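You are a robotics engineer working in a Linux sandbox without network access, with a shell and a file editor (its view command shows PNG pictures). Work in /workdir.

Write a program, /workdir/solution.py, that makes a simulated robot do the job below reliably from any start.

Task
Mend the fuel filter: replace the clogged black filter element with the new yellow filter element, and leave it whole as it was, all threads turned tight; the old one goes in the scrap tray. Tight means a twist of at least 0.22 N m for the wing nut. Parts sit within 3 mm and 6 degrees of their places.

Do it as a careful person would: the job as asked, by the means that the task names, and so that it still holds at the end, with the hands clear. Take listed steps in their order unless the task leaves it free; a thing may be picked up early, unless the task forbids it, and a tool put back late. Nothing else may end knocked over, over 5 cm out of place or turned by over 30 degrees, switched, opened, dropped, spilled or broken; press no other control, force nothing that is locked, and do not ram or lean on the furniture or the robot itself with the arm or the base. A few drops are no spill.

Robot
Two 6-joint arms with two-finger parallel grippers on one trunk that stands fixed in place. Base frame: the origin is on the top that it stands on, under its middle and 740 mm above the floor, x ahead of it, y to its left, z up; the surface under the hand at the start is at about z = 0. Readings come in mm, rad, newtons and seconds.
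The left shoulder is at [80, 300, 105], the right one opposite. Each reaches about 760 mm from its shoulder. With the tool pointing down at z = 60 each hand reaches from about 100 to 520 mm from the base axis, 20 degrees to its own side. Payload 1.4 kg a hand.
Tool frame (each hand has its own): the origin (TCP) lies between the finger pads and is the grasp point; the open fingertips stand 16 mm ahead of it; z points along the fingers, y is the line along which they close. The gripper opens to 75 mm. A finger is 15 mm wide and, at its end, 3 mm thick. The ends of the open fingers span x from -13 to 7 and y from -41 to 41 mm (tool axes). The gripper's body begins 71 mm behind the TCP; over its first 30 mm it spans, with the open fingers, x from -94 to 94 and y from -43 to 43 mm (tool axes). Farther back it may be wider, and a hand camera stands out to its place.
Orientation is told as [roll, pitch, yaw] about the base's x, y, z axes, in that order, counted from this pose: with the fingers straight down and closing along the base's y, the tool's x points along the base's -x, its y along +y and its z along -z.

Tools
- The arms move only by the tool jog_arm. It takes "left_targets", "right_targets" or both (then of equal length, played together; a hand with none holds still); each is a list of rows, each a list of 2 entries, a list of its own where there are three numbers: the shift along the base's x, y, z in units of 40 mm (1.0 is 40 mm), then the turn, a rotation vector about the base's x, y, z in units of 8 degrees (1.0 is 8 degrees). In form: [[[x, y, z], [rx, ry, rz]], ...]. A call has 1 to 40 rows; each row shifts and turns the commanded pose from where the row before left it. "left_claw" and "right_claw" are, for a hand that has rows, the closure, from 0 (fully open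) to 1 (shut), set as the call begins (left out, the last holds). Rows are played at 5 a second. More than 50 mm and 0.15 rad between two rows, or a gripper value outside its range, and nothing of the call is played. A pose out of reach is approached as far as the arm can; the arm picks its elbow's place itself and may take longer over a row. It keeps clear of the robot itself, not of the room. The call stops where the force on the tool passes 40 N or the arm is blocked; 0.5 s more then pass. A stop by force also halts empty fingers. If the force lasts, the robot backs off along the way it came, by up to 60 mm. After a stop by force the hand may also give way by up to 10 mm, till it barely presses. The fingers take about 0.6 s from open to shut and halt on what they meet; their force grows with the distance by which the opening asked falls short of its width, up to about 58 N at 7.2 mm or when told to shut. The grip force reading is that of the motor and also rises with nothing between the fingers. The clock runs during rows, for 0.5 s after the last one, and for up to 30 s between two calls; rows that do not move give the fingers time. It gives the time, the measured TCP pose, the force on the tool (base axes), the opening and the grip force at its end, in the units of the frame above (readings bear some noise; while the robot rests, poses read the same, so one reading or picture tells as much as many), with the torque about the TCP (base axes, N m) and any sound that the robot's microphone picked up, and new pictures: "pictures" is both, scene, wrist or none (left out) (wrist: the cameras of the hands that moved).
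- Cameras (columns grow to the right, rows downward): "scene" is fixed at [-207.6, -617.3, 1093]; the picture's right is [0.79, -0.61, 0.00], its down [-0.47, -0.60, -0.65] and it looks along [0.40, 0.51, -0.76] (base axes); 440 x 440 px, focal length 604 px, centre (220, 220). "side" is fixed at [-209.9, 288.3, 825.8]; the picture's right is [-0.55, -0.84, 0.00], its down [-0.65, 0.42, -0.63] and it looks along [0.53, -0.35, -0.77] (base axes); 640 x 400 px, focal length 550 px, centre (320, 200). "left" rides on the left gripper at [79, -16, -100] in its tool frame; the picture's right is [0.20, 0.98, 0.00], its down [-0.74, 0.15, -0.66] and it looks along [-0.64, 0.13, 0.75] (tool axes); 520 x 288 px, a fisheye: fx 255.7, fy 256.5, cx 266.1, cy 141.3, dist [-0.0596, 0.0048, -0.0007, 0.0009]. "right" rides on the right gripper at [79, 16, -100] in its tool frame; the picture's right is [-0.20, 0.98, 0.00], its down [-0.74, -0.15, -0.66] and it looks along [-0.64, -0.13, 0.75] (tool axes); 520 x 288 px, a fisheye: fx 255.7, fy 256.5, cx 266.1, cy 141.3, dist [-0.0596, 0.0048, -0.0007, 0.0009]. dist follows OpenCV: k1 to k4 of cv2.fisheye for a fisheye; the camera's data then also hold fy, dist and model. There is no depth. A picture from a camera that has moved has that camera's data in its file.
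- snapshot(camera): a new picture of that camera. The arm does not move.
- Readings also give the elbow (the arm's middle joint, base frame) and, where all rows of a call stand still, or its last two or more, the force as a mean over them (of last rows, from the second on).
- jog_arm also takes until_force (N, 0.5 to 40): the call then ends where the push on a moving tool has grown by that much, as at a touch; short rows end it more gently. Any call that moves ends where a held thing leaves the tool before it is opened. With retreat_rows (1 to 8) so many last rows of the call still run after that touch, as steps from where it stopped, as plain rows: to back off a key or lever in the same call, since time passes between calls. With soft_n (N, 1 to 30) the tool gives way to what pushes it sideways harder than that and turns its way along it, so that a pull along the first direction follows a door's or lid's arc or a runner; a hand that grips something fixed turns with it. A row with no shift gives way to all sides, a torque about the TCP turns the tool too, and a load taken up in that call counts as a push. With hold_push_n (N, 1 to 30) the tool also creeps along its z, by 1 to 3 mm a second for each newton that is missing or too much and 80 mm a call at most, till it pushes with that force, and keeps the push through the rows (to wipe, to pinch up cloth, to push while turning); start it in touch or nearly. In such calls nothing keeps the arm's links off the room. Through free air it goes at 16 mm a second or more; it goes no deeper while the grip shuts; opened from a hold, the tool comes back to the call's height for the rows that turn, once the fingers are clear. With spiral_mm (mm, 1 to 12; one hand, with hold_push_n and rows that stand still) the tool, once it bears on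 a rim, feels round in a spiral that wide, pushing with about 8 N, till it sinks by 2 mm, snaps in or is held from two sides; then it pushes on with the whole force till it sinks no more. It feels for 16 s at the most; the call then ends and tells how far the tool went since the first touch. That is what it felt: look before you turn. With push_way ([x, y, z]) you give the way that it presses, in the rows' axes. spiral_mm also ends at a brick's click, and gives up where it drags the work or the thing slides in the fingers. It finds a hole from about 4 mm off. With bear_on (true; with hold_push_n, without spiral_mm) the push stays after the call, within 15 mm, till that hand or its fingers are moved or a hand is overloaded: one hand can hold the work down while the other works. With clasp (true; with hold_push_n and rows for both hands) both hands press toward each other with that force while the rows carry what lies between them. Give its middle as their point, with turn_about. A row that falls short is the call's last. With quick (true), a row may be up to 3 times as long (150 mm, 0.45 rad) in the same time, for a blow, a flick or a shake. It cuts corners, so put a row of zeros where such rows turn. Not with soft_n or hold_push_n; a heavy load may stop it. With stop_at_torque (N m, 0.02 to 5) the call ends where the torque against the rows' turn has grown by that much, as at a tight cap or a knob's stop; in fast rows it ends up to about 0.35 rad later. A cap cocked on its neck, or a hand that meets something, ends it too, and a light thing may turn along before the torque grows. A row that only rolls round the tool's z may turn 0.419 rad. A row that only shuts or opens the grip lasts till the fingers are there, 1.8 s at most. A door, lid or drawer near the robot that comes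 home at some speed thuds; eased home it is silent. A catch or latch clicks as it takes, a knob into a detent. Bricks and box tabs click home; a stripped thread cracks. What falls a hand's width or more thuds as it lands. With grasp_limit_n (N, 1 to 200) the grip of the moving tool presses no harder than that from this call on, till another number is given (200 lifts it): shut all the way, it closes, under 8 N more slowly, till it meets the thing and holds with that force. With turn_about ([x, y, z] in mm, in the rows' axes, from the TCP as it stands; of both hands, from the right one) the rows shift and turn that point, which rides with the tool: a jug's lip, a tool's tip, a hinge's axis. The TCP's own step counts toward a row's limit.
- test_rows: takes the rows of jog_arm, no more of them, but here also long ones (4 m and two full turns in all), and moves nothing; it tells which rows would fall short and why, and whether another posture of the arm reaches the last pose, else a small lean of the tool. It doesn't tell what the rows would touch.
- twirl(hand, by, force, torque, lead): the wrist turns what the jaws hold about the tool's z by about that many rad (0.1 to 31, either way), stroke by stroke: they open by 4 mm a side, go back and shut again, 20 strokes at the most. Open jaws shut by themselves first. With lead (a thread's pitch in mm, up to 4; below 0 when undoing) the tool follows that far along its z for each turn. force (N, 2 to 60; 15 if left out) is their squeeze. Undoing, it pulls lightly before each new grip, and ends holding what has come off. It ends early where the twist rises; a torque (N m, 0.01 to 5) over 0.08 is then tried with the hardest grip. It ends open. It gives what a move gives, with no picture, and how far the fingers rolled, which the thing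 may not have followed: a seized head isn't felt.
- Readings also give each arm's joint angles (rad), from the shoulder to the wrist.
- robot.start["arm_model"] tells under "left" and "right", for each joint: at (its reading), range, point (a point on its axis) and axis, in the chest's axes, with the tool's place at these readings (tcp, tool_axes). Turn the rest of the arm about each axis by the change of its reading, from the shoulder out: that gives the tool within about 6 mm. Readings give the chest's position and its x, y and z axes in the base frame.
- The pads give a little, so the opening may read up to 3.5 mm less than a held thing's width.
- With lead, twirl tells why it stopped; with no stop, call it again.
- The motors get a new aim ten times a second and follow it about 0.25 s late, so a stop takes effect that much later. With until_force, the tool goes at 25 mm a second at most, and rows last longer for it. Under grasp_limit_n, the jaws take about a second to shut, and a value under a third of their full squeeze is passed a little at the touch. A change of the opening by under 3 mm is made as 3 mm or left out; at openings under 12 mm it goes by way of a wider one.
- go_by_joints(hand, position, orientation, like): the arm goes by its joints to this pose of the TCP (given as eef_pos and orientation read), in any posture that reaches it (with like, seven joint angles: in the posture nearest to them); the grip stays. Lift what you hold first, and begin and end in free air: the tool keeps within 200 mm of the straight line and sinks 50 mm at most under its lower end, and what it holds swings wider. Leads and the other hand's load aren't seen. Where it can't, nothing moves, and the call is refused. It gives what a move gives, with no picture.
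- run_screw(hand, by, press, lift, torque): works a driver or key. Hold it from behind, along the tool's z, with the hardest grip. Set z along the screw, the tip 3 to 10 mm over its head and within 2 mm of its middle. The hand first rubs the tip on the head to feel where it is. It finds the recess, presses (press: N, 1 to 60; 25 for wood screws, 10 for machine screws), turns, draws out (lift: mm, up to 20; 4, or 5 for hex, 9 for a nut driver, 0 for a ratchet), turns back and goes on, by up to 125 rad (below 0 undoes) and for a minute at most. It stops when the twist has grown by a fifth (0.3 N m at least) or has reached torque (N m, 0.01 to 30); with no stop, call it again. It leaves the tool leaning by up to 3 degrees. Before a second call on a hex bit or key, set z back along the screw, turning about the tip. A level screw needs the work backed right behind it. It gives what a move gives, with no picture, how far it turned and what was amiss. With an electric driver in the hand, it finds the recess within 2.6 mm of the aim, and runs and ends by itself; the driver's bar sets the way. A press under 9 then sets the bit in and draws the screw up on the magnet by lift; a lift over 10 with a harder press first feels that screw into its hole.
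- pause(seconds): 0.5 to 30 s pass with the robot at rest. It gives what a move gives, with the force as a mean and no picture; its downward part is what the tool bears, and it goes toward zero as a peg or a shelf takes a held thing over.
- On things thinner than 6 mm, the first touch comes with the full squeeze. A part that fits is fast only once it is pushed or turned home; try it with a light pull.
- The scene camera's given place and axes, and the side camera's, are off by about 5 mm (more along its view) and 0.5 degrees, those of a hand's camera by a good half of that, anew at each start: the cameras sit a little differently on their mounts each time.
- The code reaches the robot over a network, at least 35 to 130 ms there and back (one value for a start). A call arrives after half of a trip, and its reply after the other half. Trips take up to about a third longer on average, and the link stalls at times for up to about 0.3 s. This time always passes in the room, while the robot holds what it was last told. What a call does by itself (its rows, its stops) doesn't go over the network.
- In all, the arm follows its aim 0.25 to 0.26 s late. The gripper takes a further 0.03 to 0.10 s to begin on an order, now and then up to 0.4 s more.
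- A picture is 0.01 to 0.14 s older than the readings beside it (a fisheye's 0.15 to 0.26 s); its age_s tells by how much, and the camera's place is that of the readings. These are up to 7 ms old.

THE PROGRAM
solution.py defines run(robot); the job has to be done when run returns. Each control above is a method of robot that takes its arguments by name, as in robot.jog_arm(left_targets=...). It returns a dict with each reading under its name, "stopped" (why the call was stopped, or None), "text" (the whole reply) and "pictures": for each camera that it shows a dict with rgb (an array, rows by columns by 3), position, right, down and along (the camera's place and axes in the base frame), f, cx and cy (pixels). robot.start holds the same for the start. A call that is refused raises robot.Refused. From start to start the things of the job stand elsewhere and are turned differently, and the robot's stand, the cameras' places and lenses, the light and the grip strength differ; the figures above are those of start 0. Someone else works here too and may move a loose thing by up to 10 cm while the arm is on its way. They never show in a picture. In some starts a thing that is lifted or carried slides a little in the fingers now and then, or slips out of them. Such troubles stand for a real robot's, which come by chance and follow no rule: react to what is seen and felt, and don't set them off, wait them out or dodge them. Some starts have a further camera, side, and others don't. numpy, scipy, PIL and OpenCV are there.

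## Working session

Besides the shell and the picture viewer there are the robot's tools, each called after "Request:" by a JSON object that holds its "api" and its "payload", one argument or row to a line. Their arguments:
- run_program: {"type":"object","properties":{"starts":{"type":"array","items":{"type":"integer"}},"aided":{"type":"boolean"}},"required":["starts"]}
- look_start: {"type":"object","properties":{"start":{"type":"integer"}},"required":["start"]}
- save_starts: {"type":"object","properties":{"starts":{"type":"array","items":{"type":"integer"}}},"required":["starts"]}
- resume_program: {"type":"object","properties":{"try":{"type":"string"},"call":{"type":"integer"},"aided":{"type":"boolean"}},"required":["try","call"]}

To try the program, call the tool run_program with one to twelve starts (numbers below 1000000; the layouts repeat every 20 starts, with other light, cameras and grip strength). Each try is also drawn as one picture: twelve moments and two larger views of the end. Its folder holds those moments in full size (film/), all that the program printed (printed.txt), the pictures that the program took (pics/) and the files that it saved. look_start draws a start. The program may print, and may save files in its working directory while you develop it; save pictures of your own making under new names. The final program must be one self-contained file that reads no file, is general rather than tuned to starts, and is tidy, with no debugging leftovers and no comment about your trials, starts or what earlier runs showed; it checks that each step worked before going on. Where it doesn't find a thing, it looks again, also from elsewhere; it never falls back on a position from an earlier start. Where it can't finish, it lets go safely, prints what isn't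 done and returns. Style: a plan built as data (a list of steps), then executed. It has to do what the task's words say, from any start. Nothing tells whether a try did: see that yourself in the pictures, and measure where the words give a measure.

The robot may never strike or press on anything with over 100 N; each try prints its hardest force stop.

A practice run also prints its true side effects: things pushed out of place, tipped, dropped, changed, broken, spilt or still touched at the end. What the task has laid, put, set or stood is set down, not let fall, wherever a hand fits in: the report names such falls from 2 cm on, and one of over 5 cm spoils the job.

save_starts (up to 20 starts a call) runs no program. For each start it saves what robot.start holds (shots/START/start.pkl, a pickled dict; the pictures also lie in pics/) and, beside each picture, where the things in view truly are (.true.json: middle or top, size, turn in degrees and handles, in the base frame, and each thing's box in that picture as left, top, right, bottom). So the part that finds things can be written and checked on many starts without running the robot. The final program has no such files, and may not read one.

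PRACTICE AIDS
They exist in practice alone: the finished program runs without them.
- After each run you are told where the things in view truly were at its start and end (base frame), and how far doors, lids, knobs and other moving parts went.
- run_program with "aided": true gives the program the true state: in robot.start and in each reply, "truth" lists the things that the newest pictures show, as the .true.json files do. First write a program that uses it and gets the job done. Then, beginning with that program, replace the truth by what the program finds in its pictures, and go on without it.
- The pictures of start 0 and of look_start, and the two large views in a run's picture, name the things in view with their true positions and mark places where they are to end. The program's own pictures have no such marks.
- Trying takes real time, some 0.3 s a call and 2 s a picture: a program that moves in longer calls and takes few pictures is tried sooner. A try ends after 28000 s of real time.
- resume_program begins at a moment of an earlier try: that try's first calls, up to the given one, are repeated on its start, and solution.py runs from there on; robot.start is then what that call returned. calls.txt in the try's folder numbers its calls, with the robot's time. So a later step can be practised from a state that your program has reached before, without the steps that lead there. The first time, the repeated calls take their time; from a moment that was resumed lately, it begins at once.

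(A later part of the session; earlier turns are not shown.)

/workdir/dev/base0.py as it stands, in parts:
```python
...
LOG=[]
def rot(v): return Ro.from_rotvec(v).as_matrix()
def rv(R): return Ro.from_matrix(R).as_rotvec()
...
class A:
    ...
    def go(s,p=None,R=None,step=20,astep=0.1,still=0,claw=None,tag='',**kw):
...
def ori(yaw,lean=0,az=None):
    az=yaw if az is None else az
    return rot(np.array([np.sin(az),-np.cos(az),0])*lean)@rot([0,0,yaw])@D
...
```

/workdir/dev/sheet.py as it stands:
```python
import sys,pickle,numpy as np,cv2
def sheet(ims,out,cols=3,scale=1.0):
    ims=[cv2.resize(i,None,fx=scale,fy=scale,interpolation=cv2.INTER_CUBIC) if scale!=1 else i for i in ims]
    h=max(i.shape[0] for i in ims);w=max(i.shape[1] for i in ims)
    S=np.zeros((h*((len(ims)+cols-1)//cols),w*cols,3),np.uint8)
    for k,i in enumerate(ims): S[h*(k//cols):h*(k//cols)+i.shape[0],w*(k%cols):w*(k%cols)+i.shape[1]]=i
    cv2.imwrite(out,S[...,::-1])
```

View /workdir/pics/a.png

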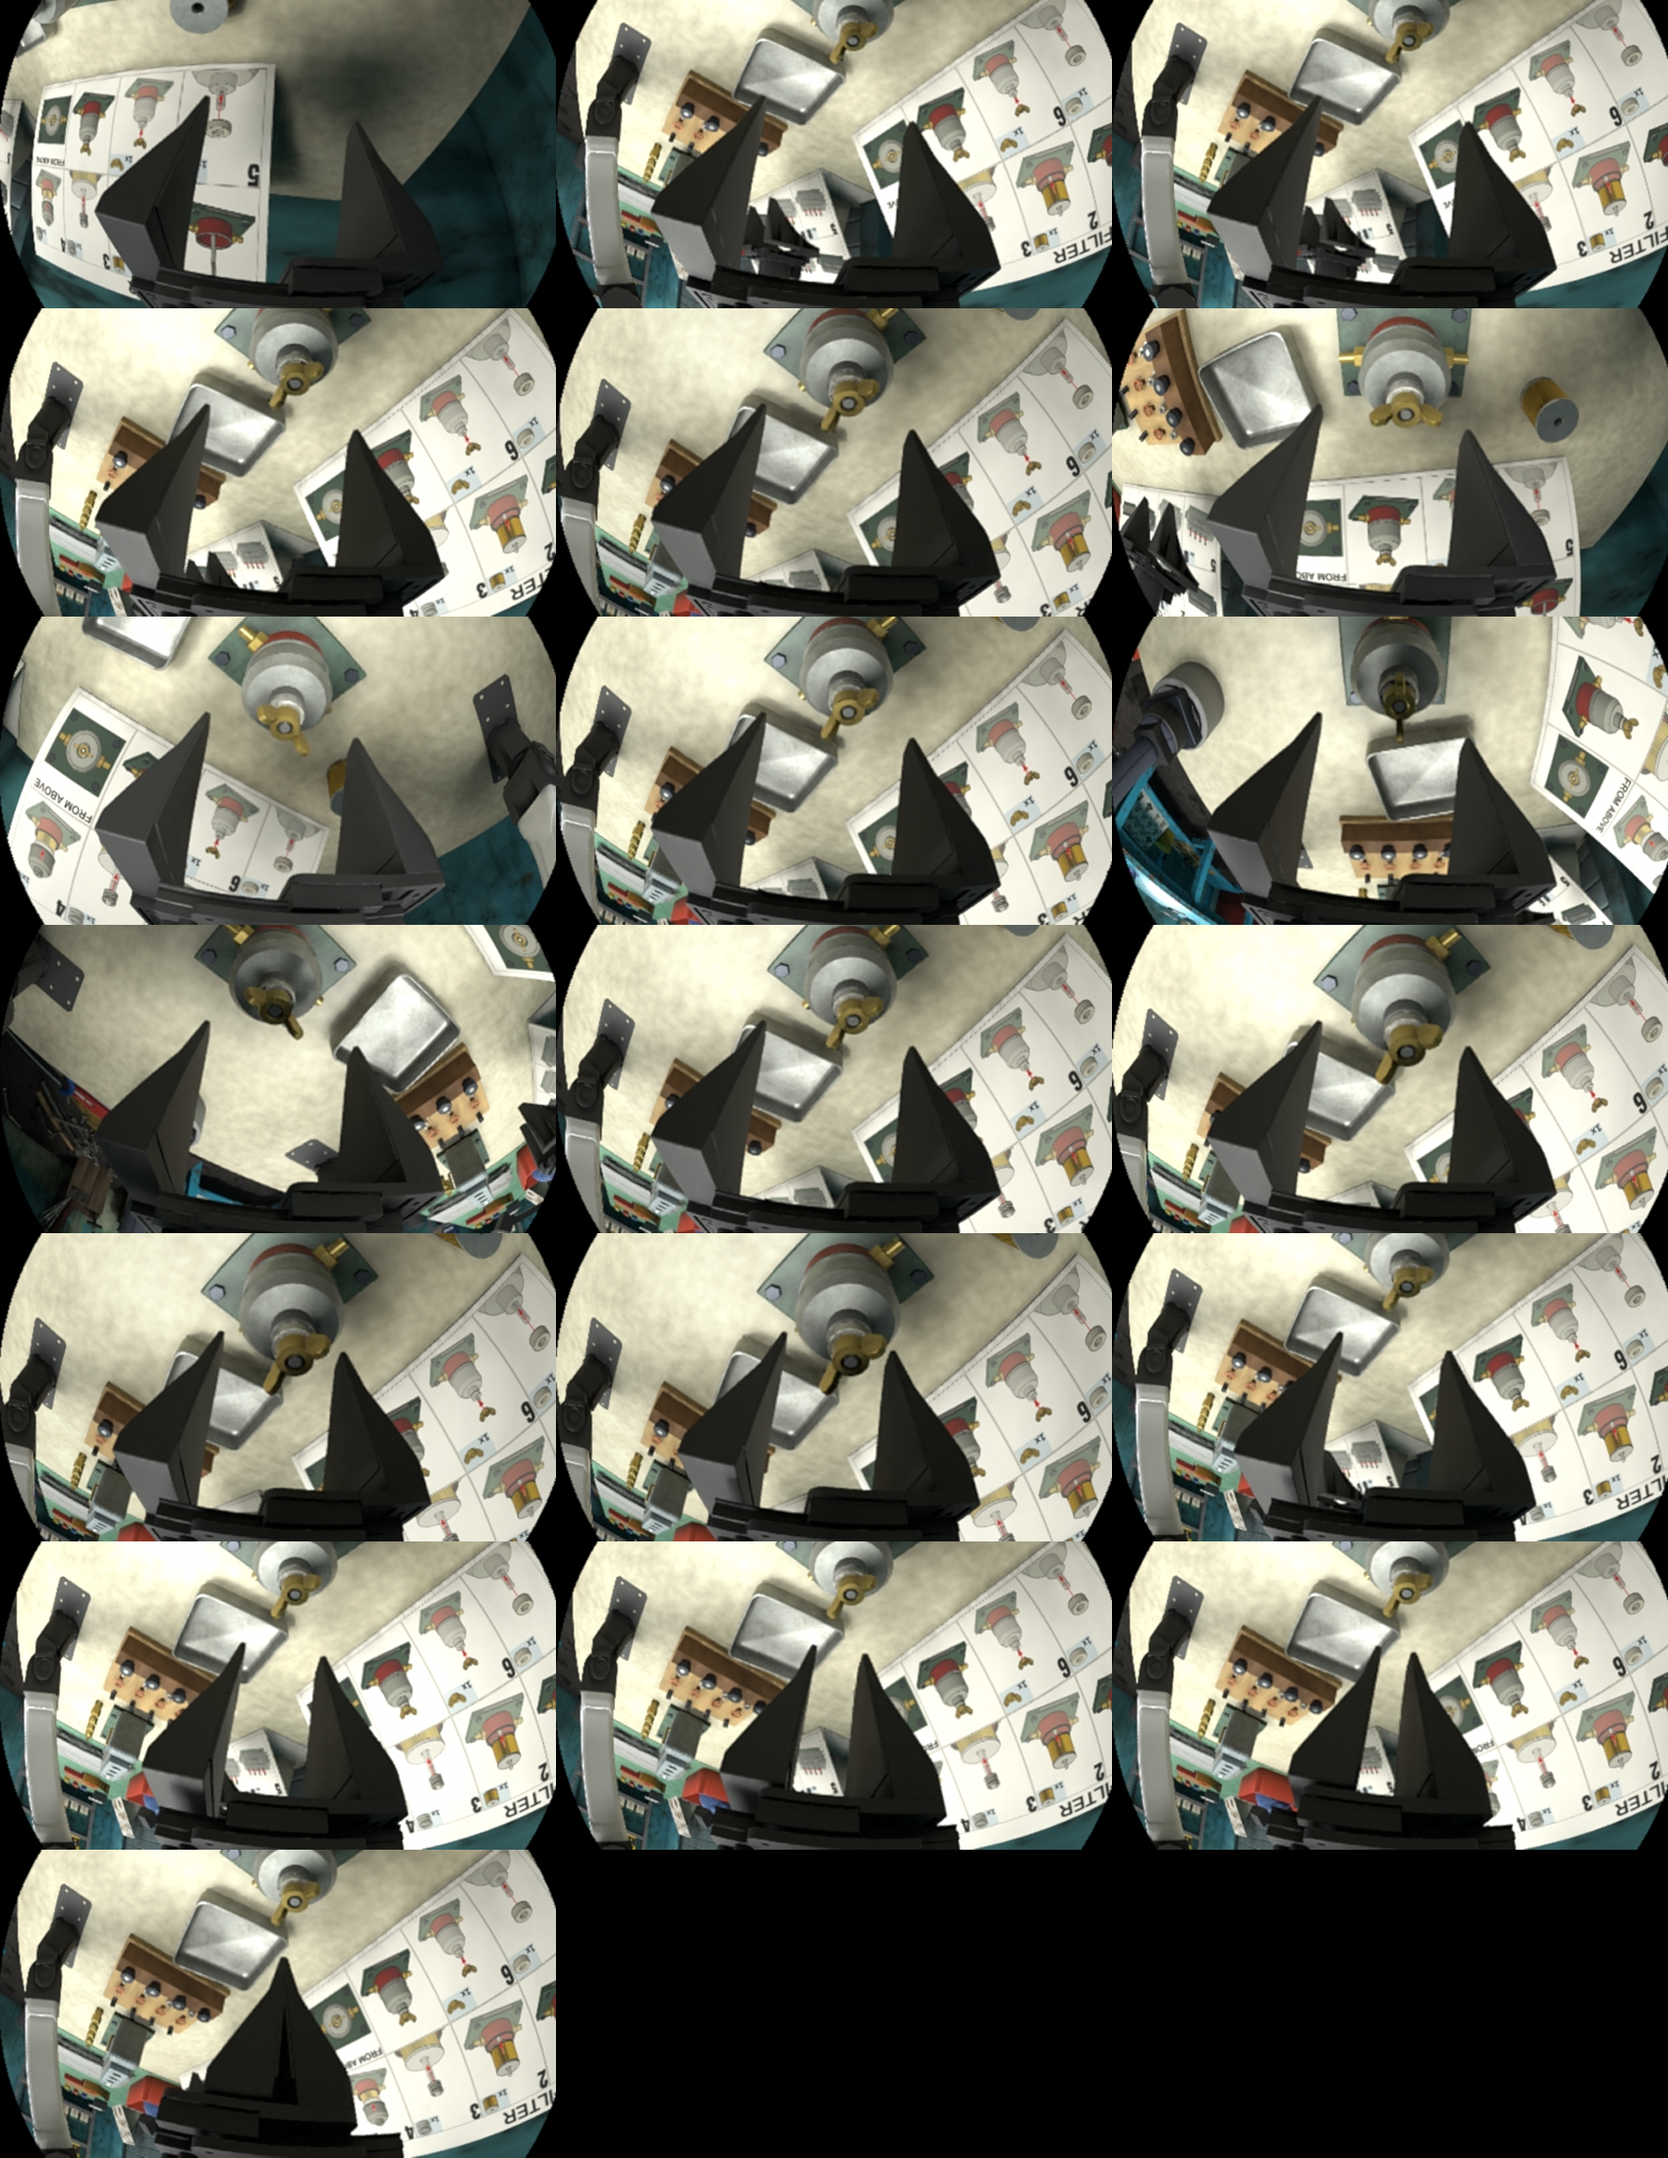

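```bash
cd /workdir; pip list 2>/dev/null | tr '\n' ' ' | tr -s ' '; python3 - <<'E'
import sys;sys.path.insert(0,'dev')
from sheet import *
L=pickle.load(open('runs/002_start0/log.pkl','rb'))
P=[r['pictures']['left']['rgb'] for t,r in L if 'left' in r['pictures']]
sheet([P[i][0:160,180:360] for i in (5,6,11,9)],'pics/a.png',2,4.5)
print([k for k in L[-1][1]]); print(L[-1][1]['truth'][:2])
E
```

```text
['stopped', 'text', 'clock', 'left_eef_pos', 'left_orientation', 'left_contact_force', 'left_mean force', 'left_wrist_torque', 'left_gripper_width', 'left_grasp_force', 'left_joint angles', 'left_elbow', 'right_eef_pos', 'right_orientation', 'right_contact_force', 'right_mean force', 'right_wrist_torque', 'right_gripper_width', 'right_grasp_force', 'right_joint angles', 'right_elbow', "left joints allow a turn about the tool's z of", 'chest position', 'chest axes', 'truth', 'pictures', 'cmd']
[{'name': 'yellow filter element', 'centre': [287.0, 200.0, 25.0], 'size': [54.0, 54.0, 50.0], 'yaw': -48.0, 'tilt': 0, 'foot_top_z': [0.0, 50.0]}, {'name': 'filter lid', 'centre': [248.0, 41.0, 73.0], 'size': [68.0, 68.0, 57.0], 'yaw': -87.0, 'tilt': 0, 'foot_top_z': [44.0, 101.0]}]
```

View /workdir/pics/a.png

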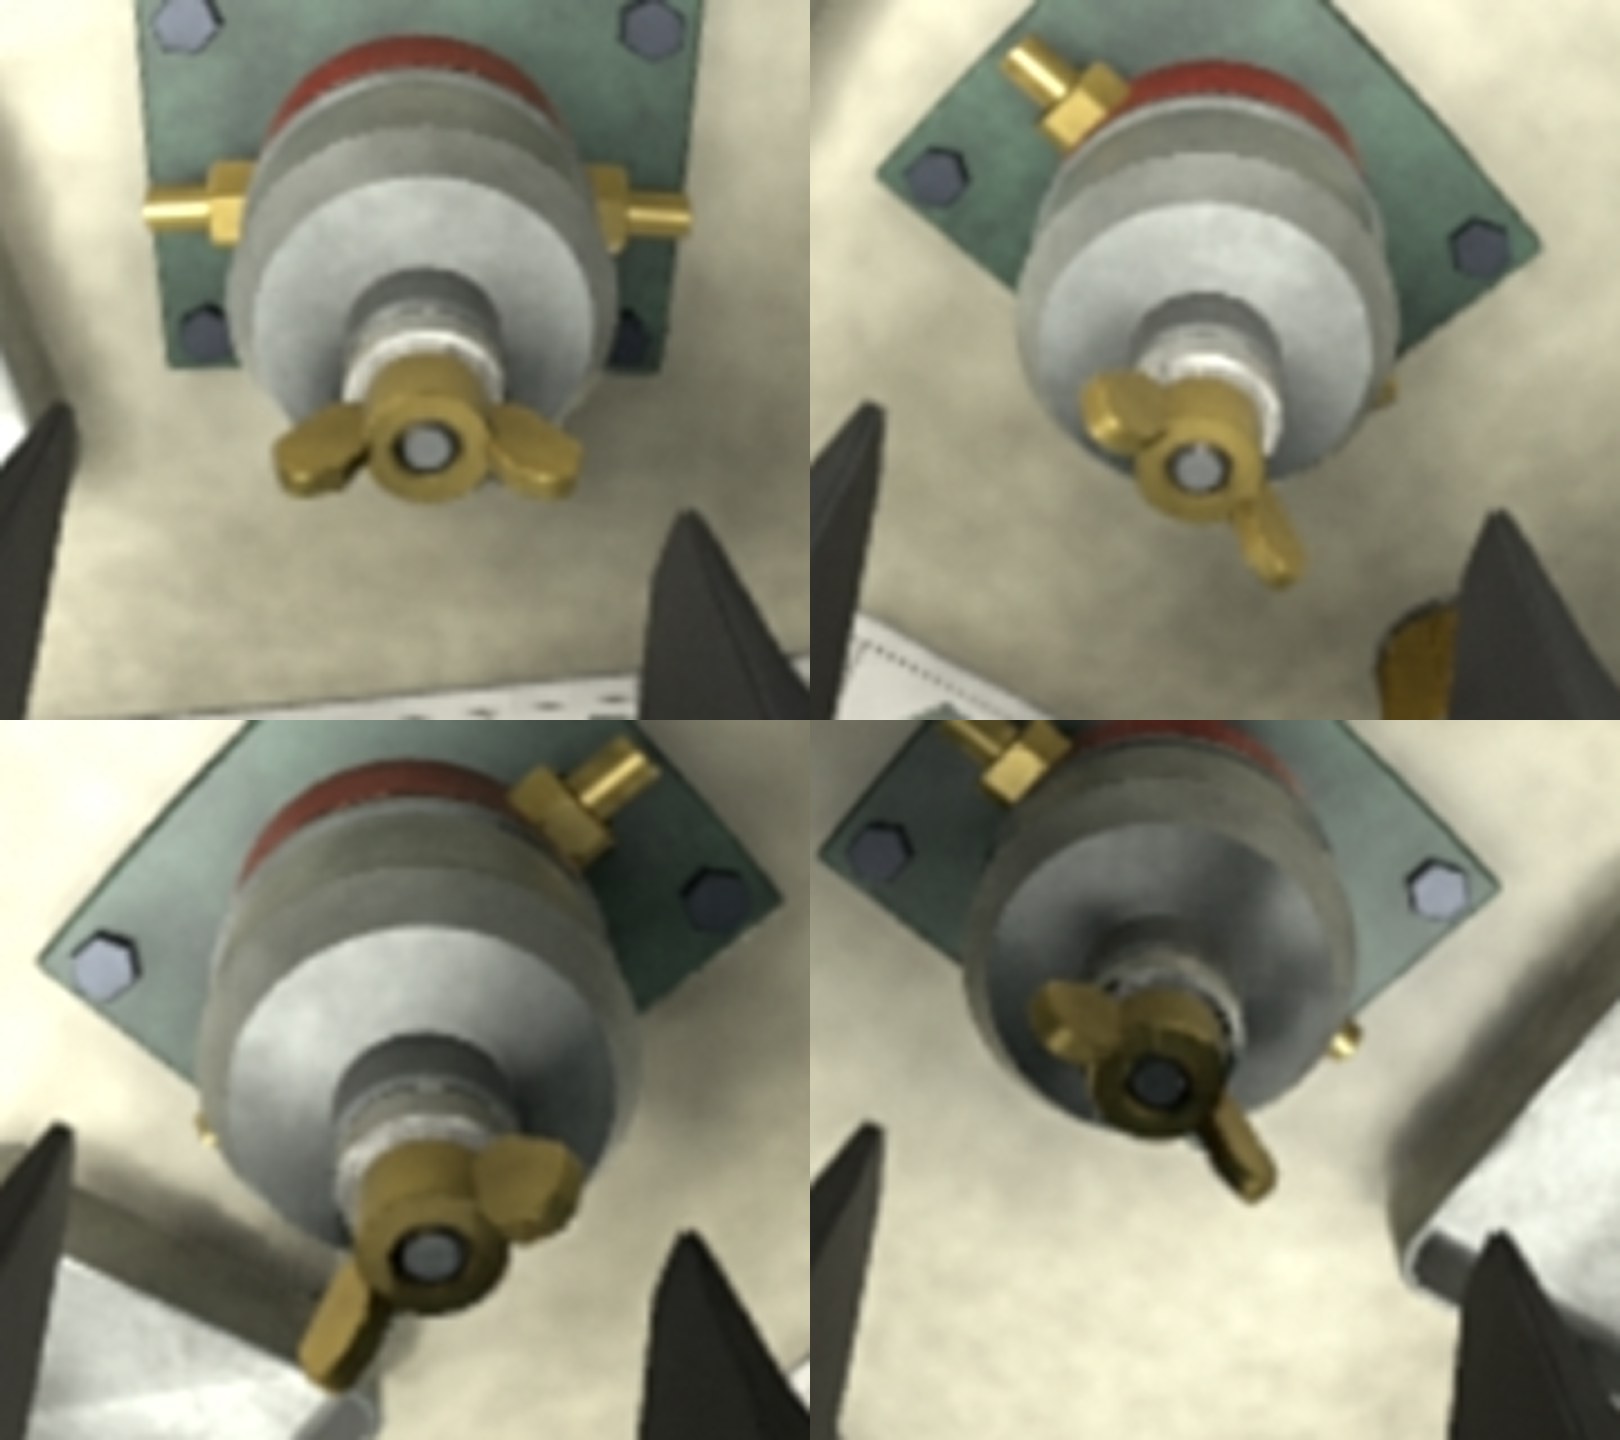

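```bash
cd /workdir; cat >> dev/base0.py <<'E'
from scipy.optimize import least_squares
def fk(m,q):
    R=np.eye(3);t=np.zeros(3)
    for a,p,x,qq in zip(m['at'],m['point'],m['axis'],q):
        x=np.array(x);p=np.array(p)
        if not x.any(): continue
        r=rot(x/np.linalg.norm(x)*(qq-a))
        t=t+R@(p-r@p);R=R@r
    return R@np.array(m['tcp'])+t+[0,0,105],R@np.array(m['tool_axes']).T
def ok(m,p,R):
    def f(q):
        a,b=fk(m,q); return np.r_[a-p,200*rv(b@R.T)]
    s=least_squares(f,m['at']);g=np.array(m['range'])
    return s.cost<.1 and all(s.x>=g[:,0]-1e-3) and all(s.x<=g[:,1]+1e-3)
E
cat dev/base0.py > solution.py; cat >> solution.py <<'E'
def main(robot):
    T={t['name']:t for t in robot.start['truth']}
    LOG.append(('start',robot.start))
    c=np.array(T['wing nut']['centre'])
    for h,sg in (('left',1),('right',-1)):
        a=A(robot,h);m=robot.start['arm_model'][h]
        az=np.arctan2(c[1]-300*sg,c[0]-60);u=np.array([np.cos(az),np.sin(az),0]);v=np.array([-u[1],u[0],0])
        a.go([280,280*sg,165],ori(0,.05),tag='up',pictures='wrist')
        for dr,dt,z,lean,yaw in [(-100,0,170,.2,0),(-60,0,170,0.05,0),(0,0,175,.15,0),(0,0,152,0,0),(0,0,152,0,.8),(0,0,152,0,1.6),(0,0,165,0,1.6),(0,0,165,0,2.0),(0,0,152,0,.8),(0,0,152,0,0),(0,0,152,0,-.8),(0,0,152,0,-1.6),(0,0,165,0,-2.0),(0,0,152,0,-.8),(0,0,152,0,0),(0,40,152,0,0),(0,0,152,0,0),(0,-40,152,0,0),(0,0,152,0,0),(-40,0,152,0,0),(-100,0,152,0,0),(-100,0,90,0,0),(-100,0,40,0,0),(-100,0,90,0,0),(-70,0,120,.4,0),(-50,0,120,.7,0),(-50,0,150,.7,0),(-70,0,170,.4,0)]:
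            p=c*[1,1,0]+dr*u+dt*v+[0,0,z];R=ori(az+yaw,lean,az)
            e=np.array(T['yellow filter element']['centre']);tr=np.array(T['scrap']['top'])
            if z<80 and (np.linalg.norm((p-e)[:2])<90 or h=='right'): continue
            if not ok(m,p,R): print('skip',dr,dt,z,lean,yaw);continue
            a.go(p,R,tag='v %s'%((dr,dt,z,lean,yaw),),pictures='wrist',still=2)
        a.go([280,280*sg,165],ori(0,.05),tag='up',pictures='wrist',still=1)
        for cl in (.25,.5,.75,1,0): a.go(claw=cl,tag='claw',pictures='wrist',still=2)
E
```

```text
(no output)
```

Request:
{"api": "run_program", "payload": {
  "starts": [0,2,13,9],
  "aided": true
}}

```text
start 0: the program ran to its end; ended at 100 s after 50 calls; force stops 0; side effects: none; picture: runs/003_start0/film.png
truly, at the start (base frame, mm): yellow filter element middle [287.0, 200.0, 25.0], turned -48.0 degrees; filter lid middle [248.0, 41.0, 73.0], turned -87.0 degrees; nylon sealing washer middle [248.0, 41.0, 105.0], turned -87.0 degrees; wing nut middle [248.0, 41.0, 120.0], turned -87.0 degrees; scrap top [290.0, -111.0, 4.0], turned -75.0 degrees; delivery valve middle [340.0, -279.0, 23.0], turned -87.0 degrees; copper washer middle [342.0, -330.0, 21.0], turned -87.0 degrees; pump barrel middle [337.0, -223.0, 36.0], turned -87.0 degrees; valve spring middle [344.0, -380.0, 22.0], turned -87.0 degrees; delivery valve middle [295.0, -281.0, 23.0], turned -87.0 degrees; copper washer middle [297.0, -333.0, 21.0], turned -87.0 degrees; pump barrel middle [292.0, -225.0, 36.0], turned -87.0 degrees; valve spring middle [300.0, -382.0, 22.0], turned -87.0 degrees; parts board middle [273.0, -304.0, 22.0], turned -87.0 degrees; delivery valve middle [250.0, -283.0, 23.0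], turned -87.0 degrees; copper washer middle [252.0, -335.0, 21.0], turned -87.0 degrees
truly, at the end (base frame, mm): yellow filter element middle [287.0, 200.0, 25.0], turned -48.0 degrees; filter lid middle [248.0, 41.0, 73.0], turned -87.0 degrees; nylon sealing washer middle [248.0, 41.0, 105.0], turned -87.0 degrees; wing nut middle [248.0, 41.0, 120.0], turned -87.0 degrees; scrap top [290.0, -111.0, 4.0], turned -75.0 degrees; pump barrel middle [292.0, -225.0, 36.0], turned -87.0 degrees; pump barrel middle [247.0, -227.0, 36.0], turned -87.0 degrees; delivery valve middle [295.0, -281.0, 23.0], turned -87.0 degrees; delivery valve middle [250.0, -283.0, 23.0], turned -87.0 degrees; pump barrel middle [337.0, -223.0, 36.0], turned -87.0 degrees; parts board middle [273.0, -304.0, 22.0], turned -87.0 degrees; copper washer middle [297.0, -333.0, 21.0], turned -87.0 degrees; pump barrel middle [202.0, -229.0, 36.0], turned -87.0 degrees; copper washer middle [252.0, -335.0, 21.0], turned -87.0 degrees; delivery valve middle [340.0, -279.0, 23.0], turned -87.0 degrees; delivery valve middle [205.0, -285.0, 23.0], turned -87.0 degrees
073, 0.239, 0.0, 1.684, 1.215, 1.576, 0.007] None
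    err [-0.8  1.3  2.5] [ 0.06 -0.36 -0.05]
v (-100, 0, 90, 0, 0) t 81.7 [198.9, -45.3, 92.5] [-0.005, -0.004, 1.066] F [0.4, -0.4, 0.6] T [0.01, -0.01, -0.04] w 75.0 0.1 q [1.073, 0.239, 0.0, 1.684, 1.215, 1.576, 0.007] None
    err [-0.8  1.3  2.5] [ 0.06 -0.36 -0.05]
v (-70, 0, 120, 0.4, 0) t 83.9 [214.1, -19.4, 118.4] [0.002, -0.389, 1.063] F [0.1, 1.5, 1.3] T [-0.03, 0.02, -0.01] w 75.0 0.0 q [1.068, -0.009, 0.0, 1.866, 0.895, 1.571, 0.005] None
    err [-0.1  0.9 -1.6] [-0.5   0.4  -0.18]
v (-50, 0, 120, 0.7, 0) t 85.8 [223.4, -1.2, 119.0] [0.004, -0.693, 1.063] F [0.4, 1.8, 0.5] T [-0.02, 0.02, -0.02] w 75.0 0.0 q [1.072, -0.188, 0.0, 2.129, 0.508, 1.573, 0.005] None
    err [-0.5  1.6 -1. ] [-0.27  0.35 -0.08]
v (-50, 0, 150, 0.7, 0) t 87.2 [223.3, -1.0, 146.6] [0.002, -0.695, 1.065] F [0.9, -0.4, -0.4] T [0.04, -0.02, 0.03] w 75.0 0.0 q [1.07, -0.195, 0.0, 2.025, 0.618, 1.573, 0.005] None
    err [-0.6  1.8 -3.4] [-0.21  0.22 -0.04]
v (-70, 0, 170, 0.4, 0) t 89.1 [214.3, -19.9, 169.6] [-0.005, -0.403, 1.07] F [-0.5, -1.4, -1.1] T [0.02, -0.02, -0.02] w 75.0 0.0 q [1.07, -0.012, 0.0, 1.669, 1.082, 1.578, 0.0] None
    err [ 0.1  0.4 -0.4] [ 0.02 -0.31  0.06]
up t 92.8 [279.2, -278.9, 164.6] [0.003, -0.051, -0.004] F [-1.6, 0.6, -0.5] T [0.03, -0.03, -0.03] w 75.0 0.1 q [0.08, -0.066, 0.0, 1.724, 1.433, 1.571, 0.084] None
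    err [-0.8  1.1 -0.4] [ 0.17 -0.06 -0.22]
claw t 94.2 [279.3, -279.6, 164.6] [0.005, -0.051, -0.004] F [-0.3, 0.3, 0.1] T [-0.02, 0.0, -0.02] w 56.0 0.1 q [0.077, -0.066, 0.0, 1.724, 1.433, 1.571, 0.08] None
    err [-0.7  0.4 -0.4] [ 0.29 -0.06 -0.21]
claw t 95.7 [279.6, -280.0, 164.2] [0.002, -0.047, -0.002] F [1.0, -0.3, -0.1] T [0.0, 0.0, -0.04] w 38.0 0.0 q [0.077, -0.063, 0.0, 1.723, 1.435, 1.573, 0.079] None
    err [-0.4  0.  -0.8] [ 0.11  0.17 -0.11]
claw t 97.1 [279.6, -279.9, 164.2] [0.002, -0.047, -0.002] F [-0.1, 0.0, -0.1] T [0.01, 0.05, -0.02] w 19.0 0.0 q [0.079, -0.063, 0.0, 1.723, 1.435, 1.573, 0.079] None
    err [-0.4  0.1 -0.8] [ 0.11  0.17 -0.11]
claw t 98.6 [279.3, -279.9, 164.2] [0.0, -0.047, -0.002] F [0.0, -0.2, 0.3] T [0.0, 0.01, 0.01] w 0.0 44.5 q [0.079, -0.063, 0.0, 1.724, 1.435, 1.576, 0.08] None
    err [-0.7  0.1 -0.8] [ 0.    0.17 -0.11]
claw t 100.3 [278.9, -280.5, 164.2] [0.0, -0.046, -0.005] F [-0.4, 1.0, -0.4] T [0.0, -0.04, -0.03] w 75.0 0.1 q [0.075, -0.063, 0.0, 1.723, 1.436, 1.574, 0.08] None
    err [-1.1 -0.5 -0.8] [ 0.    0.23 -0.29]

start 2: the program ran to its end; ended at 89 s after 53 calls; force stops 0; side effects: none; picture: runs/003_start2/film.png
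truly, at the start (base frame, mm): yellow filter element middle [165.0, 116.0, 25.0], turned 23.0 degrees; filter lid middle [248.0, -26.0, 73.0], turned -86.0 degrees; nylon sealing washer middle [248.0, -26.0, 105.0], turned -86.0 degrees; wing nut middle [248.0, -26.0, 120.0], turned -86.0 degrees; scrap top [231.0, -180.0, 4.0], turned -74.0 degrees; pump barrel middle [345.0, -286.0, 36.0], turned -86.0 degrees; delivery valve middle [349.0, -342.0, 23.0], turned -86.0 degrees; pump barrel middle [300.0, -290.0, 36.0], turned -86.0 degrees; delivery valve middle [304.0, -345.0, 23.0], turned -86.0 degrees; copper washer middle [352.0, -394.0, 21.0], turned -86.0 degrees; pump barrel middle [255.0, -293.0, 36.0], turned -86.0 degrees; parts board middle [283.0, -369.0, 22.0], turned -86.0 degrees; copper washer middle [307.0, -397.0, 21.0], turned -86.0 degrees; delivery valve middle [259.0, -349.0, 23.0], turned -86.0 degrees; valve spring middle [356.0, -444.0, 22.0], turned -86.0 degrees; copper washer middle [263.0, -401.0, 21.0], turned -86.0 degrees
truly, at the end (base frame, mm): yellow filter element middle [165.0, 116.0, 25.0], turned 23.0 degrees; filter lid middle [248.0, -26.0, 73.0], turned -86.0 degrees; nylon sealing washer middle [248.0, -26.0, 105.0], turned -86.0 degrees; wing nut middle [248.0, -26.0, 120.0], turned -86.0 degrees; scrap top [231.0, -180.0, 4.0], turned -74.0 degrees; pump barrel middle [255.0, -293.0, 36.0], turned -86.0 degrees; delivery valve middle [259.0, -349.0, 23.0], turned -86.0 degrees; pump barrel middle [300.0, -290.0, 36.0], turned -86.0 degrees; copper washer middle [263.0, -401.0, 21.0], turned -86.0 degrees; delivery valve middle [304.0, -345.0, 23.0], turned -86.0 degrees; copper washer middle [307.0, -397.0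, 21.0], turned -86.0 degrees; parts board middle [283.0, -369.0, 22.0], turned -86.0 degrees; pump barrel middle [210.0, -296.0, 36.0], turned -86.0 degrees; delivery valve middle [214.0, -352.0, 23.0], turned -86.0 degrees; copper washer middle [218.0, -404.0, 21.0], turned -86.0 degrees; pump barrel middle [345.0, -286.0, 36.0], turned -86.0 degrees
(-100, 0, 90, 0, 0) t 72.6 [185.5, -191.1, 92.4] [0.002, -0.082, 0.733] F [0.6, 0.8, 0.8] T [-0.03, -0.01, 0.02] w 75.0 0.0 q [0.717, -0.311, 0.0, 2.206, 1.166, 1.567, -0.016] None
    err [ -5.9 -82.6   2.4] [  3.62  -3.02 -13.53]
v (-70, 0, 120, 0.4, 0) t 74.6 [201.1, -166.7, 121.5] [0.108, -0.468, 0.703] F [-0.2, 0.5, 0.2] T [-0.03, 0.01, -0.02] w 75.0 0.0 q [0.656, -0.581, 0.0, 2.276, 0.984, 1.442, -0.042] None
    err [ -7.3 -83.    1.5] [  6.67   1.56 -12.65]
v (-50, 0, 120, 0.7, 0) t 76.2 [213.5, -149.5, 122.1] [0.215, -0.759, 0.641] F [0.1, 1.6, 0.1] T [-0.02, 0.05, -0.01] w 75.0 0.0 q [0.59, -0.787, 0.0, 2.466, 0.712, 1.321, -0.038] None
    err [ -6.2 -82.3   2.1] [  8.8    4.29 -10.56]
v (-50, 0, 150, 0.7, 0) t 77.6 [214.5, -149.5, 151.4] [0.218, -0.768, 0.639] F [-0.8, -0.4, -1.4] T [0.0, -0.02, -0.01] w 75.0 0.1 q [0.583, -0.77, 0.0, 2.349, 0.805, 1.314, -0.042] None
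    err [ -5.2 -82.3   1.4] [  9.23   3.99 -10.52]
v (-70, 0, 170, 0.4, 0) t 79.2 [202.5, -166.1, 171.1] [0.112, -0.476, 0.707] F [-0.4, -1.0, -1.4] T [0.02, -0.05, 0.07] w 75.0 0.0 q [0.648, -0.543, 0.0, 2.059, 1.154, 1.431, -0.052] None
    err [ -5.9 -82.4   1.1] [  7.13   1.41 -12.29]
up t 82.2 [272.9, -360.2, 165.2] [0.019, -0.133, -0.232] F [-4.7, 0.2, -3.1] T [0.07, -0.1, 0.13] w 75.0 0.0 q [-0.286, -0.134, 0.0, 1.775, 1.368, 1.545, -0.052] None
    err [ -7.1 -80.2   0.2] [  0.53  -4.86 -13.19]
claw t 83.7 [272.7, -361.7, 165.4] [0.021, -0.134, -0.237] F [0.1, 0.2, 0.0] T [-0.01, 0.02, 0.0] w 56.0 0.1 q [-0.293, -0.134, 0.0, 1.775, 1.368, 1.541, -0.058] None
    err [ -7.3 -81.7   0.4] [  0.62  -4.93 -13.46]
claw t 85.0 [272.8, -361.4, 165.3] [0.021, -0.134, -0.239] F [0.0, 0.8, -0.6] T [0.01, -0.02, 0.0] w 37.9 0.0 q [-0.293, -0.134, 0.0, 1.775, 1.368, 1.543, -0.052] None
    err [ -7.2 -81.4   0.3] [  0.62  -4.93 -13.57]
claw t 86.4 [272.8, -361.5, 165.3] [0.021, -0.134, -0.239] F [-1.2, 1.0, -0.7] T [0.01, 0.03, -0.01] w 19.0 0.1 q [-0.293, -0.134, 0.0, 1.775, 1.368, 1.541, -0.054] None
    err [ -7.2 -81.5   0.3] [  0.62  -4.93 -13.57]
claw t 87.8 [272.8, -361.6, 165.3] [0.021, -0.134, -0.239] F [-0.5, 0.5, -0.5] T [-0.02, 0.0, -0.02] w 0.0 43.1 q [-0.293, -0.134, 0.0, 1.775, 1.368, 1.541, -0.054] None
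    err [ -7.2 -81.6   0.3] [  0.62  -4.93 -13.57]
claw t 89.3 [272.8, -361.6, 165.4] [0.021, -0.135, -0.241] F [-0.5, 0.9, -0.4] T [0.02, -0.01, 0.0] w 74.8 0.0 q [-0.293, -0.134, 0.0, 1.775, 1.368, 1.541, -0.054] None
    err [ -7.2 -81.6   0.4] [  0.61  -4.99 -13.69]

start 13: the program ran to its end; ended at 95 s after 50 calls; force stops 0; side effects: none; picture: runs/003_start13/film.png
truly, at the start (base frame, mm): yellow filter element middle [129.0, 107.0, 25.0], turned 172.0 degrees; filter lid middle [253.0, -38.0, 73.0], turned -94.0 degrees; nylon sealing washer middle [253.0, -38.0, 105.0], turned -94.0 degrees; wing nut middle [253.0, -38.0, 120.0], turned -94.0 degrees; scrap top [227.0, -181.0, 4.0], turned -88.0 degrees; pump barrel middle [312.0, -309.0, 36.0], turned -94.0 degrees; pump barrel middle [267.0, -306.0, 36.0], turned -94.0 degrees; pump barrel middle [222.0, -303.0, 36.0], turned -94.0 degrees; delivery valve middle [308.0, -365.0, 23.0], turned -94.0 degrees; delivery valve middle [263.0, -362.0, 23.0], turned -94.0 degrees; parts board middle [239.0, -382.0, 22.0], turned -94.0 degrees; delivery valve middle [218.0, -359.0, 23.0], turned -94.0 degrees; pump barrel middle [177.0, -300.0, 36.0], turned -94.0 degrees; copper washer middle [305.0, -417.0, 21.0], turned -94.0 degrees; copper washer middle [260.0, -414.0, 21.0], turned -94.0 degrees; delivery valve middle [174.0, -356.0, 23.0], turned -94.0 degrees
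truly, at the end (base frame, mm): yellow filter element middle [129.0, 107.0, 25.0], turned 172.0 degrees; filter lid middle [253.0, -38.0, 73.0], turned -94.0 degrees; nylon sealing washer middle [253.0, -38.0, 105.0], turned -94.0 degrees; wing nut middle [253.0, -38.0, 120.0], turned -94.0 degrees; scrap top [227.0, -181.0, 4.0], turned -88.0 degrees; pump barrel middle [267.0, -306.0, 36.0], turned -94.0 degrees; pump barrel middle [312.0, -309.0, 36.0], turned -94.0 degrees; pump barrel middle [222.0, -303.0, 36.0], turned -94.0 degrees; pump barrel middle [177.0, -300.0, 36.0], turned -94.0 degrees; delivery valve middle [263.0, -362.0, 23.0], turned -94.0 degrees; delivery valve middle [308.0, -365.0, 23.0], turned -94.0 degrees; delivery valve middle [218.0, -359.0, 23.0], turned -94.0 degrees; parts board middle [239.0, -382.0, 22.0], turned -94.0 degrees; scrap tray middle [227.0, -181.0, 15.0], turned -88.0 degrees; delivery valve middle [174.0, -356.0, 23.0], turned -94.0 degrees; copper washer middle [260.0, -414.0, 21.0], turned -94.0 degrees
1 q [0.935, -0.005, 0.0, 1.96, 1.183, 1.573, 0.003] None
    err [-0.3 -0.5  2.6] [ 0.07 -0.19 -0.11]
v (-100, 0, 90, 0, 0) t 78.6 [193.4, -119.0, 92.6] [-0.002, -0.003, 0.934] F [0.4, 0.8, 0.7] T [-0.03, 0.04, 0.02] w 74.9 0.1 q [0.935, -0.005, 0.0, 1.96, 1.183, 1.573, 0.003] None
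    err [-0.3 -0.5  2.6] [ 0.07 -0.19 -0.11]
v (-70, 0, 120, 0.4, 0) t 80.4 [210.8, -94.4, 119.9] [0.007, -0.394, 0.93] F [0.4, 0.7, 0.2] T [-0.04, 0.06, 0.01] w 74.9 0.1 q [0.934, -0.265, 0.0, 2.08, 0.93, 1.566, 0.003] None
    err [-0.7 -0.  -0.1] [-0.06  0.5  -0.18]
v (-50, 0, 120, 0.7, 0) t 82.0 [222.0, -78.1, 120.5] [0.009, -0.7, 0.93] F [0.6, 1.4, 2.3] T [-0.02, 0.04, 0.04] w 74.9 0.1 q [0.937, -0.466, 0.0, 2.309, 0.597, 1.567, 0.005] None
    err [-1.3  0.2  0.5] [ 0.23  0.32 -0.01]
v (-50, 0, 150, 0.7, 0) t 83.5 [222.6, -77.6, 149.5] [0.005, -0.707, 0.934] F [0.9, -1.2, -0.6] T [0.03, -0.01, 0.03] w 74.9 0.0 q [0.937, -0.466, 0.0, 2.197, 0.702, 1.569, 0.003] None
    err [-0.7  0.7 -0.5] [ 0.45 -0.06  0.08]
v (-70, 0, 170, 0.4, 0) t 85.0 [211.1, -95.2, 169.3] [-0.002, -0.405, 0.936] F [0.4, 0.2, -0.6] T [-0.02, -0.02, 0.0] w 74.9 0.1 q [0.935, -0.258, 0.0, 1.881, 1.115, 1.573, 0.0] None
    err [-0.4 -0.8 -0.7] [ 0.17 -0.25 -0.04]
up t 87.8 [279.3, -279.4, 164.3] [0.005, -0.056, -0.002] F [-1.6, -0.2, -0.9] T [0.04, -0.06, 0.01] w 74.9 0.1 q [0.077, -0.072, 0.0, 1.73, 1.426, 1.571, 0.079] None
    err [-0.7  0.6 -0.7] [ 0.29 -0.34 -0.1 ]
claw t 89.2 [279.8, -280.2, 164.6] [0.003, -0.052, 0.0] F [-0.9, 1.0, 0.1] T [0.02, 0.02, 0.02] w 56.1 0.0 q [0.075, -0.066, 0.0, 1.724, 1.431, 1.571, 0.075] None
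    err [-0.2 -0.2 -0.4] [ 0.17 -0.11  0.01]
claw t 90.5 [279.9, -280.3, 164.6] [0.005, -0.052, 0.0] F [-1.5, 0.5, -1.4] T [0.03, 0.02, -0.06] w 38.0 0.0 q [0.075, -0.066, 0.0, 1.724, 1.431, 1.569, 0.073] None
    err [-0.1 -0.3 -0.4] [ 0.29 -0.11  0.01]
claw t 91.9 [280.1, -280.4, 164.2] [0.002, -0.047, -0.004] F [-0.1, -0.2, -0.4] T [0.02, 0.01, -0.01] w 19.1 0.1 q [0.075, -0.061, 0.0, 1.721, 1.435, 1.574, 0.079] None
    err [ 0.1 -0.4 -0.8] [ 0.11  0.17 -0.22]
claw t 93.3 [280.3, -280.5, 164.4] [0.002, -0.047, -0.004] F [0.0, 0.6, -1.0] T [0.03, -0.02, 0.02] w 0.0 40.6 q [0.075, -0.061, 0.0, 1.719, 1.435, 1.573, 0.077] None
    err [ 0.3 -0.5 -0.6] [ 0.11  0.17 -0.22]
claw t 94.8 [280.3, -280.6, 164.4] [0.002, -0.049, -0.002] F [1.5, 0.1, -0.2] T [0.0, 0.02, 0.0] w 74.9 0.1 q [0.073, -0.061, 0.0, 1.721, 1.435, 1.573, 0.075] None
    err [ 0.3 -0.6 -0.6] [ 0.11  0.06 -0.11]

start 9: the program ran to its end; ended at 87 s after 43 calls; force stops 0; side effects: none; picture: runs/003_start9/film.png
truly, at the start (base frame, mm): yellow filter element middle [125.0, 80.0, 25.0], turned -7.0 degrees; filter lid middle [263.0, 34.0, 73.0], turned -95.0 degrees; nylon sealing washer middle [263.0, 34.0, 105.0], turned -95.0 degrees; wing nut middle [263.0, 34.0, 120.0], turned -95.0 degrees; scrap top [153.0, -99.0, 4.0], turned -104.0 degrees; pump barrel middle [316.0, -239.0, 36.0], turned -95.0 degrees; delivery valve middle [311.0, -295.0, 23.0], turned -95.0 degrees; copper washer middle [306.0, -346.0, 21.0], turned -95.0 degrees; pump barrel middle [271.0, -235.0, 36.0], turned -95.0 degrees; delivery valve middle [266.0, -291.0, 23.0], turned -95.0 degrees; valve spring middle [301.0, -396.0, 22.0], turned -95.0 degrees; copper washer middle [261.0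, -342.0, 21.0], turned -95.0 degrees; parts board middle [241.0, -310.0, 22.0], turned -95.0 degrees; valve spring middle [257.0, -392.0, 22.0], turned -95.0 degrees; pump barrel middle [226.0, -231.0, 36.0], turned -95.0 degrees; delivery valve middle [221.0, -287.0, 23.0], turned -95.0 degrees
truly, at the end (base frame, mm): yellow filter element middle [125.0, 80.0, 25.0], turned -7.0 degrees; filter lid middle [263.0, 34.0, 73.0], turned -95.0 degrees; nylon sealing washer middle [263.0, 34.0, 105.0], turned -95.0 degrees; wing nut middle [263.0, 34.0, 120.0], turned -95.0 degrees; scrap top [153.0, -99.0, 4.0], turned -104.0 degrees; pump barrel middle [271.0, -235.0, 36.0], turned -95.0 degrees; pump barrel middle [316.0, -239.0, 36.0], turned -95.0 degrees; pump barrel middle [226.0, -231.0, 36.0], turned -95.0 degrees; delivery valve middle [266.0, -291.0, 23.0], turned -95.0 degrees; delivery valve middle [311.0, -295.0, 23.0], turned -95.0 degrees; copper washer middle [261.0, -342.0, 21.0], turned -95.0 degrees; delivery valve middle [221.0, -287.0, 23.0], turned -95.0 degrees; parts board middle [241.0, -310.0, 22.0], turned -95.0 degrees; copper washer middle [306.0, -346.0, 21.0], turned -95.0 degrees; copper washer middle [216.0, -338.0, 21.0], turned -95.0 degrees; pump barrel middle [181.0, -227.0, 36.0], turned -95.0 degrees
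.023, 0.243, 0.0, 1.688, 1.21, 1.573, 0.0] None
    err [ 0.1 -1.   0.8] [-0.06 -0.1  -0.04]
v (-100, 0, 90, 0, 0) t 70.1 [211.2, -52.6, 90.9] [-0.002, 0.0, 1.024] F [0.0, 1.8, 0.4] T [-0.04, 0.03, 0.0] w 75.0 0.1 q [1.023, 0.243, 0.0, 1.688, 1.211, 1.573, -0.002] None
    err [ 0.1 -1.1  0.9] [-0.06 -0.1  -0.04]
v (-70, 0, 120, 0.4, 0) t 71.9 [227.2, -26.4, 120.1] [0.004, -0.398, 1.021] F [1.5, 2.1, 0.4] T [-0.01, 0.04, 0.0] w 75.0 0.0 q [1.021, -0.014, 0.0, 1.868, 0.892, 1.567, 0.0] None
    err [ 0.6 -0.6  0.1] [ 0.01  0.24 -0.12]
v (-50, 0, 120, 0.7, 0) t 73.5 [238.1, -9.7, 120.1] [0.002, -0.694, 1.021] F [1.1, 2.1, 1.0] T [0.0, 0.06, -0.01] w 75.0 0.1 q [1.019, -0.19, 0.0, 2.126, 0.511, 1.567, -0.002] None
    err [ 1.1 -1.   0.1] [-0.25  0.25 -0.14]
v (-50, 0, 150, 0.7, 0) t 74.9 [238.4, -10.4, 147.6] [0.002, -0.693, 1.023] F [-0.6, 0.8, -0.6] T [0.01, -0.03, -0.04] w 75.0 0.1 q [1.016, -0.197, 0.0, 2.021, 0.625, 1.566, -0.005] None
    err [ 1.4 -1.7 -2.4] [-0.3   0.28 -0.02]
v (-70, 0, 170, 0.4, 0) t 76.5 [227.0, -27.7, 171.2] [0.0, -0.405, 1.026] F [-0.5, -0.8, -0.2] T [0.01, -0.02, 0.01] w 75.0 0.0 q [1.019, -0.012, 0.0, 1.662, 1.087, 1.567, -0.007] None
    err [ 0.4 -1.9  1.2] [ 0.24 -0.15  0.08]
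up t 79.9 [280.6, -280.5, 164.6] [0.004, -0.056, -0.002] F [-2.1, 0.2, -1.6] T [0.03, -0.05, -0.01] w 75.0 0.0 q [0.073, -0.066, 0.0, 1.724, 1.428, 1.571, 0.075] None
    err [ 0.6 -0.5 -0.4] [ 0.23 -0.34 -0.1 ]
claw t 81.3 [280.7, -280.5, 164.2] [0.003, -0.055, -0.002] F [-2.3, -0.2, -1.7] T [0.05, -0.01, -0.02] w 56.1 0.0 q [0.073, -0.065, 0.0, 1.724, 1.428, 1.571, 0.075] None
    err [ 0.7 -0.5 -0.8] [ 0.17 -0.29 -0.11]
claw t 82.7 [280.5, -281.0, 164.2] [0.005, -0.055, -0.004] F [-1.5, 1.3, -0.9] T [0.0, 0.01, 0.0] w 38.1 0.1 q [0.07, -0.065, 0.0, 1.724, 1.428, 1.569, 0.073] None
    err [ 0.5 -1.  -0.8] [ 0.29 -0.29 -0.21]
claw t 84.0 [279.9, -281.0, 164.7] [0.004, -0.05, -0.002] F [-1.2, 0.0, -0.7] T [0.03, -0.04, 0.03] w 18.9 0.1 q [0.072, -0.065, 0.0, 1.723, 1.433, 1.571, 0.073] None
    err [-0.1 -1.  -0.3] [ 0.23 -0.   -0.1 ]
claw t 85.4 [279.9, -281.3, 164.7] [0.004, -0.05, -0.002] F [-0.7, 1.0, -0.6] T [-0.03, -0.02, -0.05] w 0.0 41.4 q [0.07, -0.065, 0.0, 1.723, 1.433, 1.571, 0.072] None
    err [-0.1 -1.3 -0.3] [ 0.23 -0.   -0.1 ]
claw t 87.0 [280.1, -281.0, 164.7] [0.002, -0.052, 0.002] F [0.6, -0.7, 0.0] T [0.03, 0.01, -0.01] w 74.6 0.0 q [0.073, -0.065, 0.0, 1.723, 1.431, 1.573, 0.072] None
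    err [ 0.1 -1.  -0.3] [ 0.11 -0.11  0.12]
```

```bash
cd /workdir; grep -h -v 'None$\|err \[\|^skip' runs/003*/printed.txt | cut -c1-420; python3 - <<'E'
import sys;sys.path.insert(0,'dev')
from sheet import *
L=pickle.load(open('runs/003_start2/log.pkl','rb'))
for i,(t,r) in enumerate(L[1:]):
    h='left' if 'left' in r['pictures'] else 'right'
    e=np.array(r[h+'_eef_pos'])-r['cmd'][0]
    if np.linalg.norm(e)>6: print(i,h,t,e,[l for l in r['text'].split('\n') if not l.startswith(('left_','right_','chest'))]);break
L=pickle.load(open('runs/003_start0/log.pkl','rb'))
P=[(t,r['pictures']['left']['rgb']) for t,r in L if 'left' in r['pictures']]
sheet([p[0:190,130:430] for t,p in P if any(k in t for k in ('40, 0, 0','120, 0.7','120, 0.4'))]+[P[-3][1][60:250,130:430]],'pics/a.png',2,3)
E
```

```text
6 left v (-40, 0, 152, 0, 0) [ 21.68276337 -32.85096201  -2.2       ] ['clock: 16.4', 'left hand out of reach, approached as far as the arm can: row 1 (row 1: joint 6 at its end (1 is at the shoulder); short by 2.0 mm and 0.087 rad)', "left joints allow a turn about the tool's z of: [0.873, 0.0]"]
```

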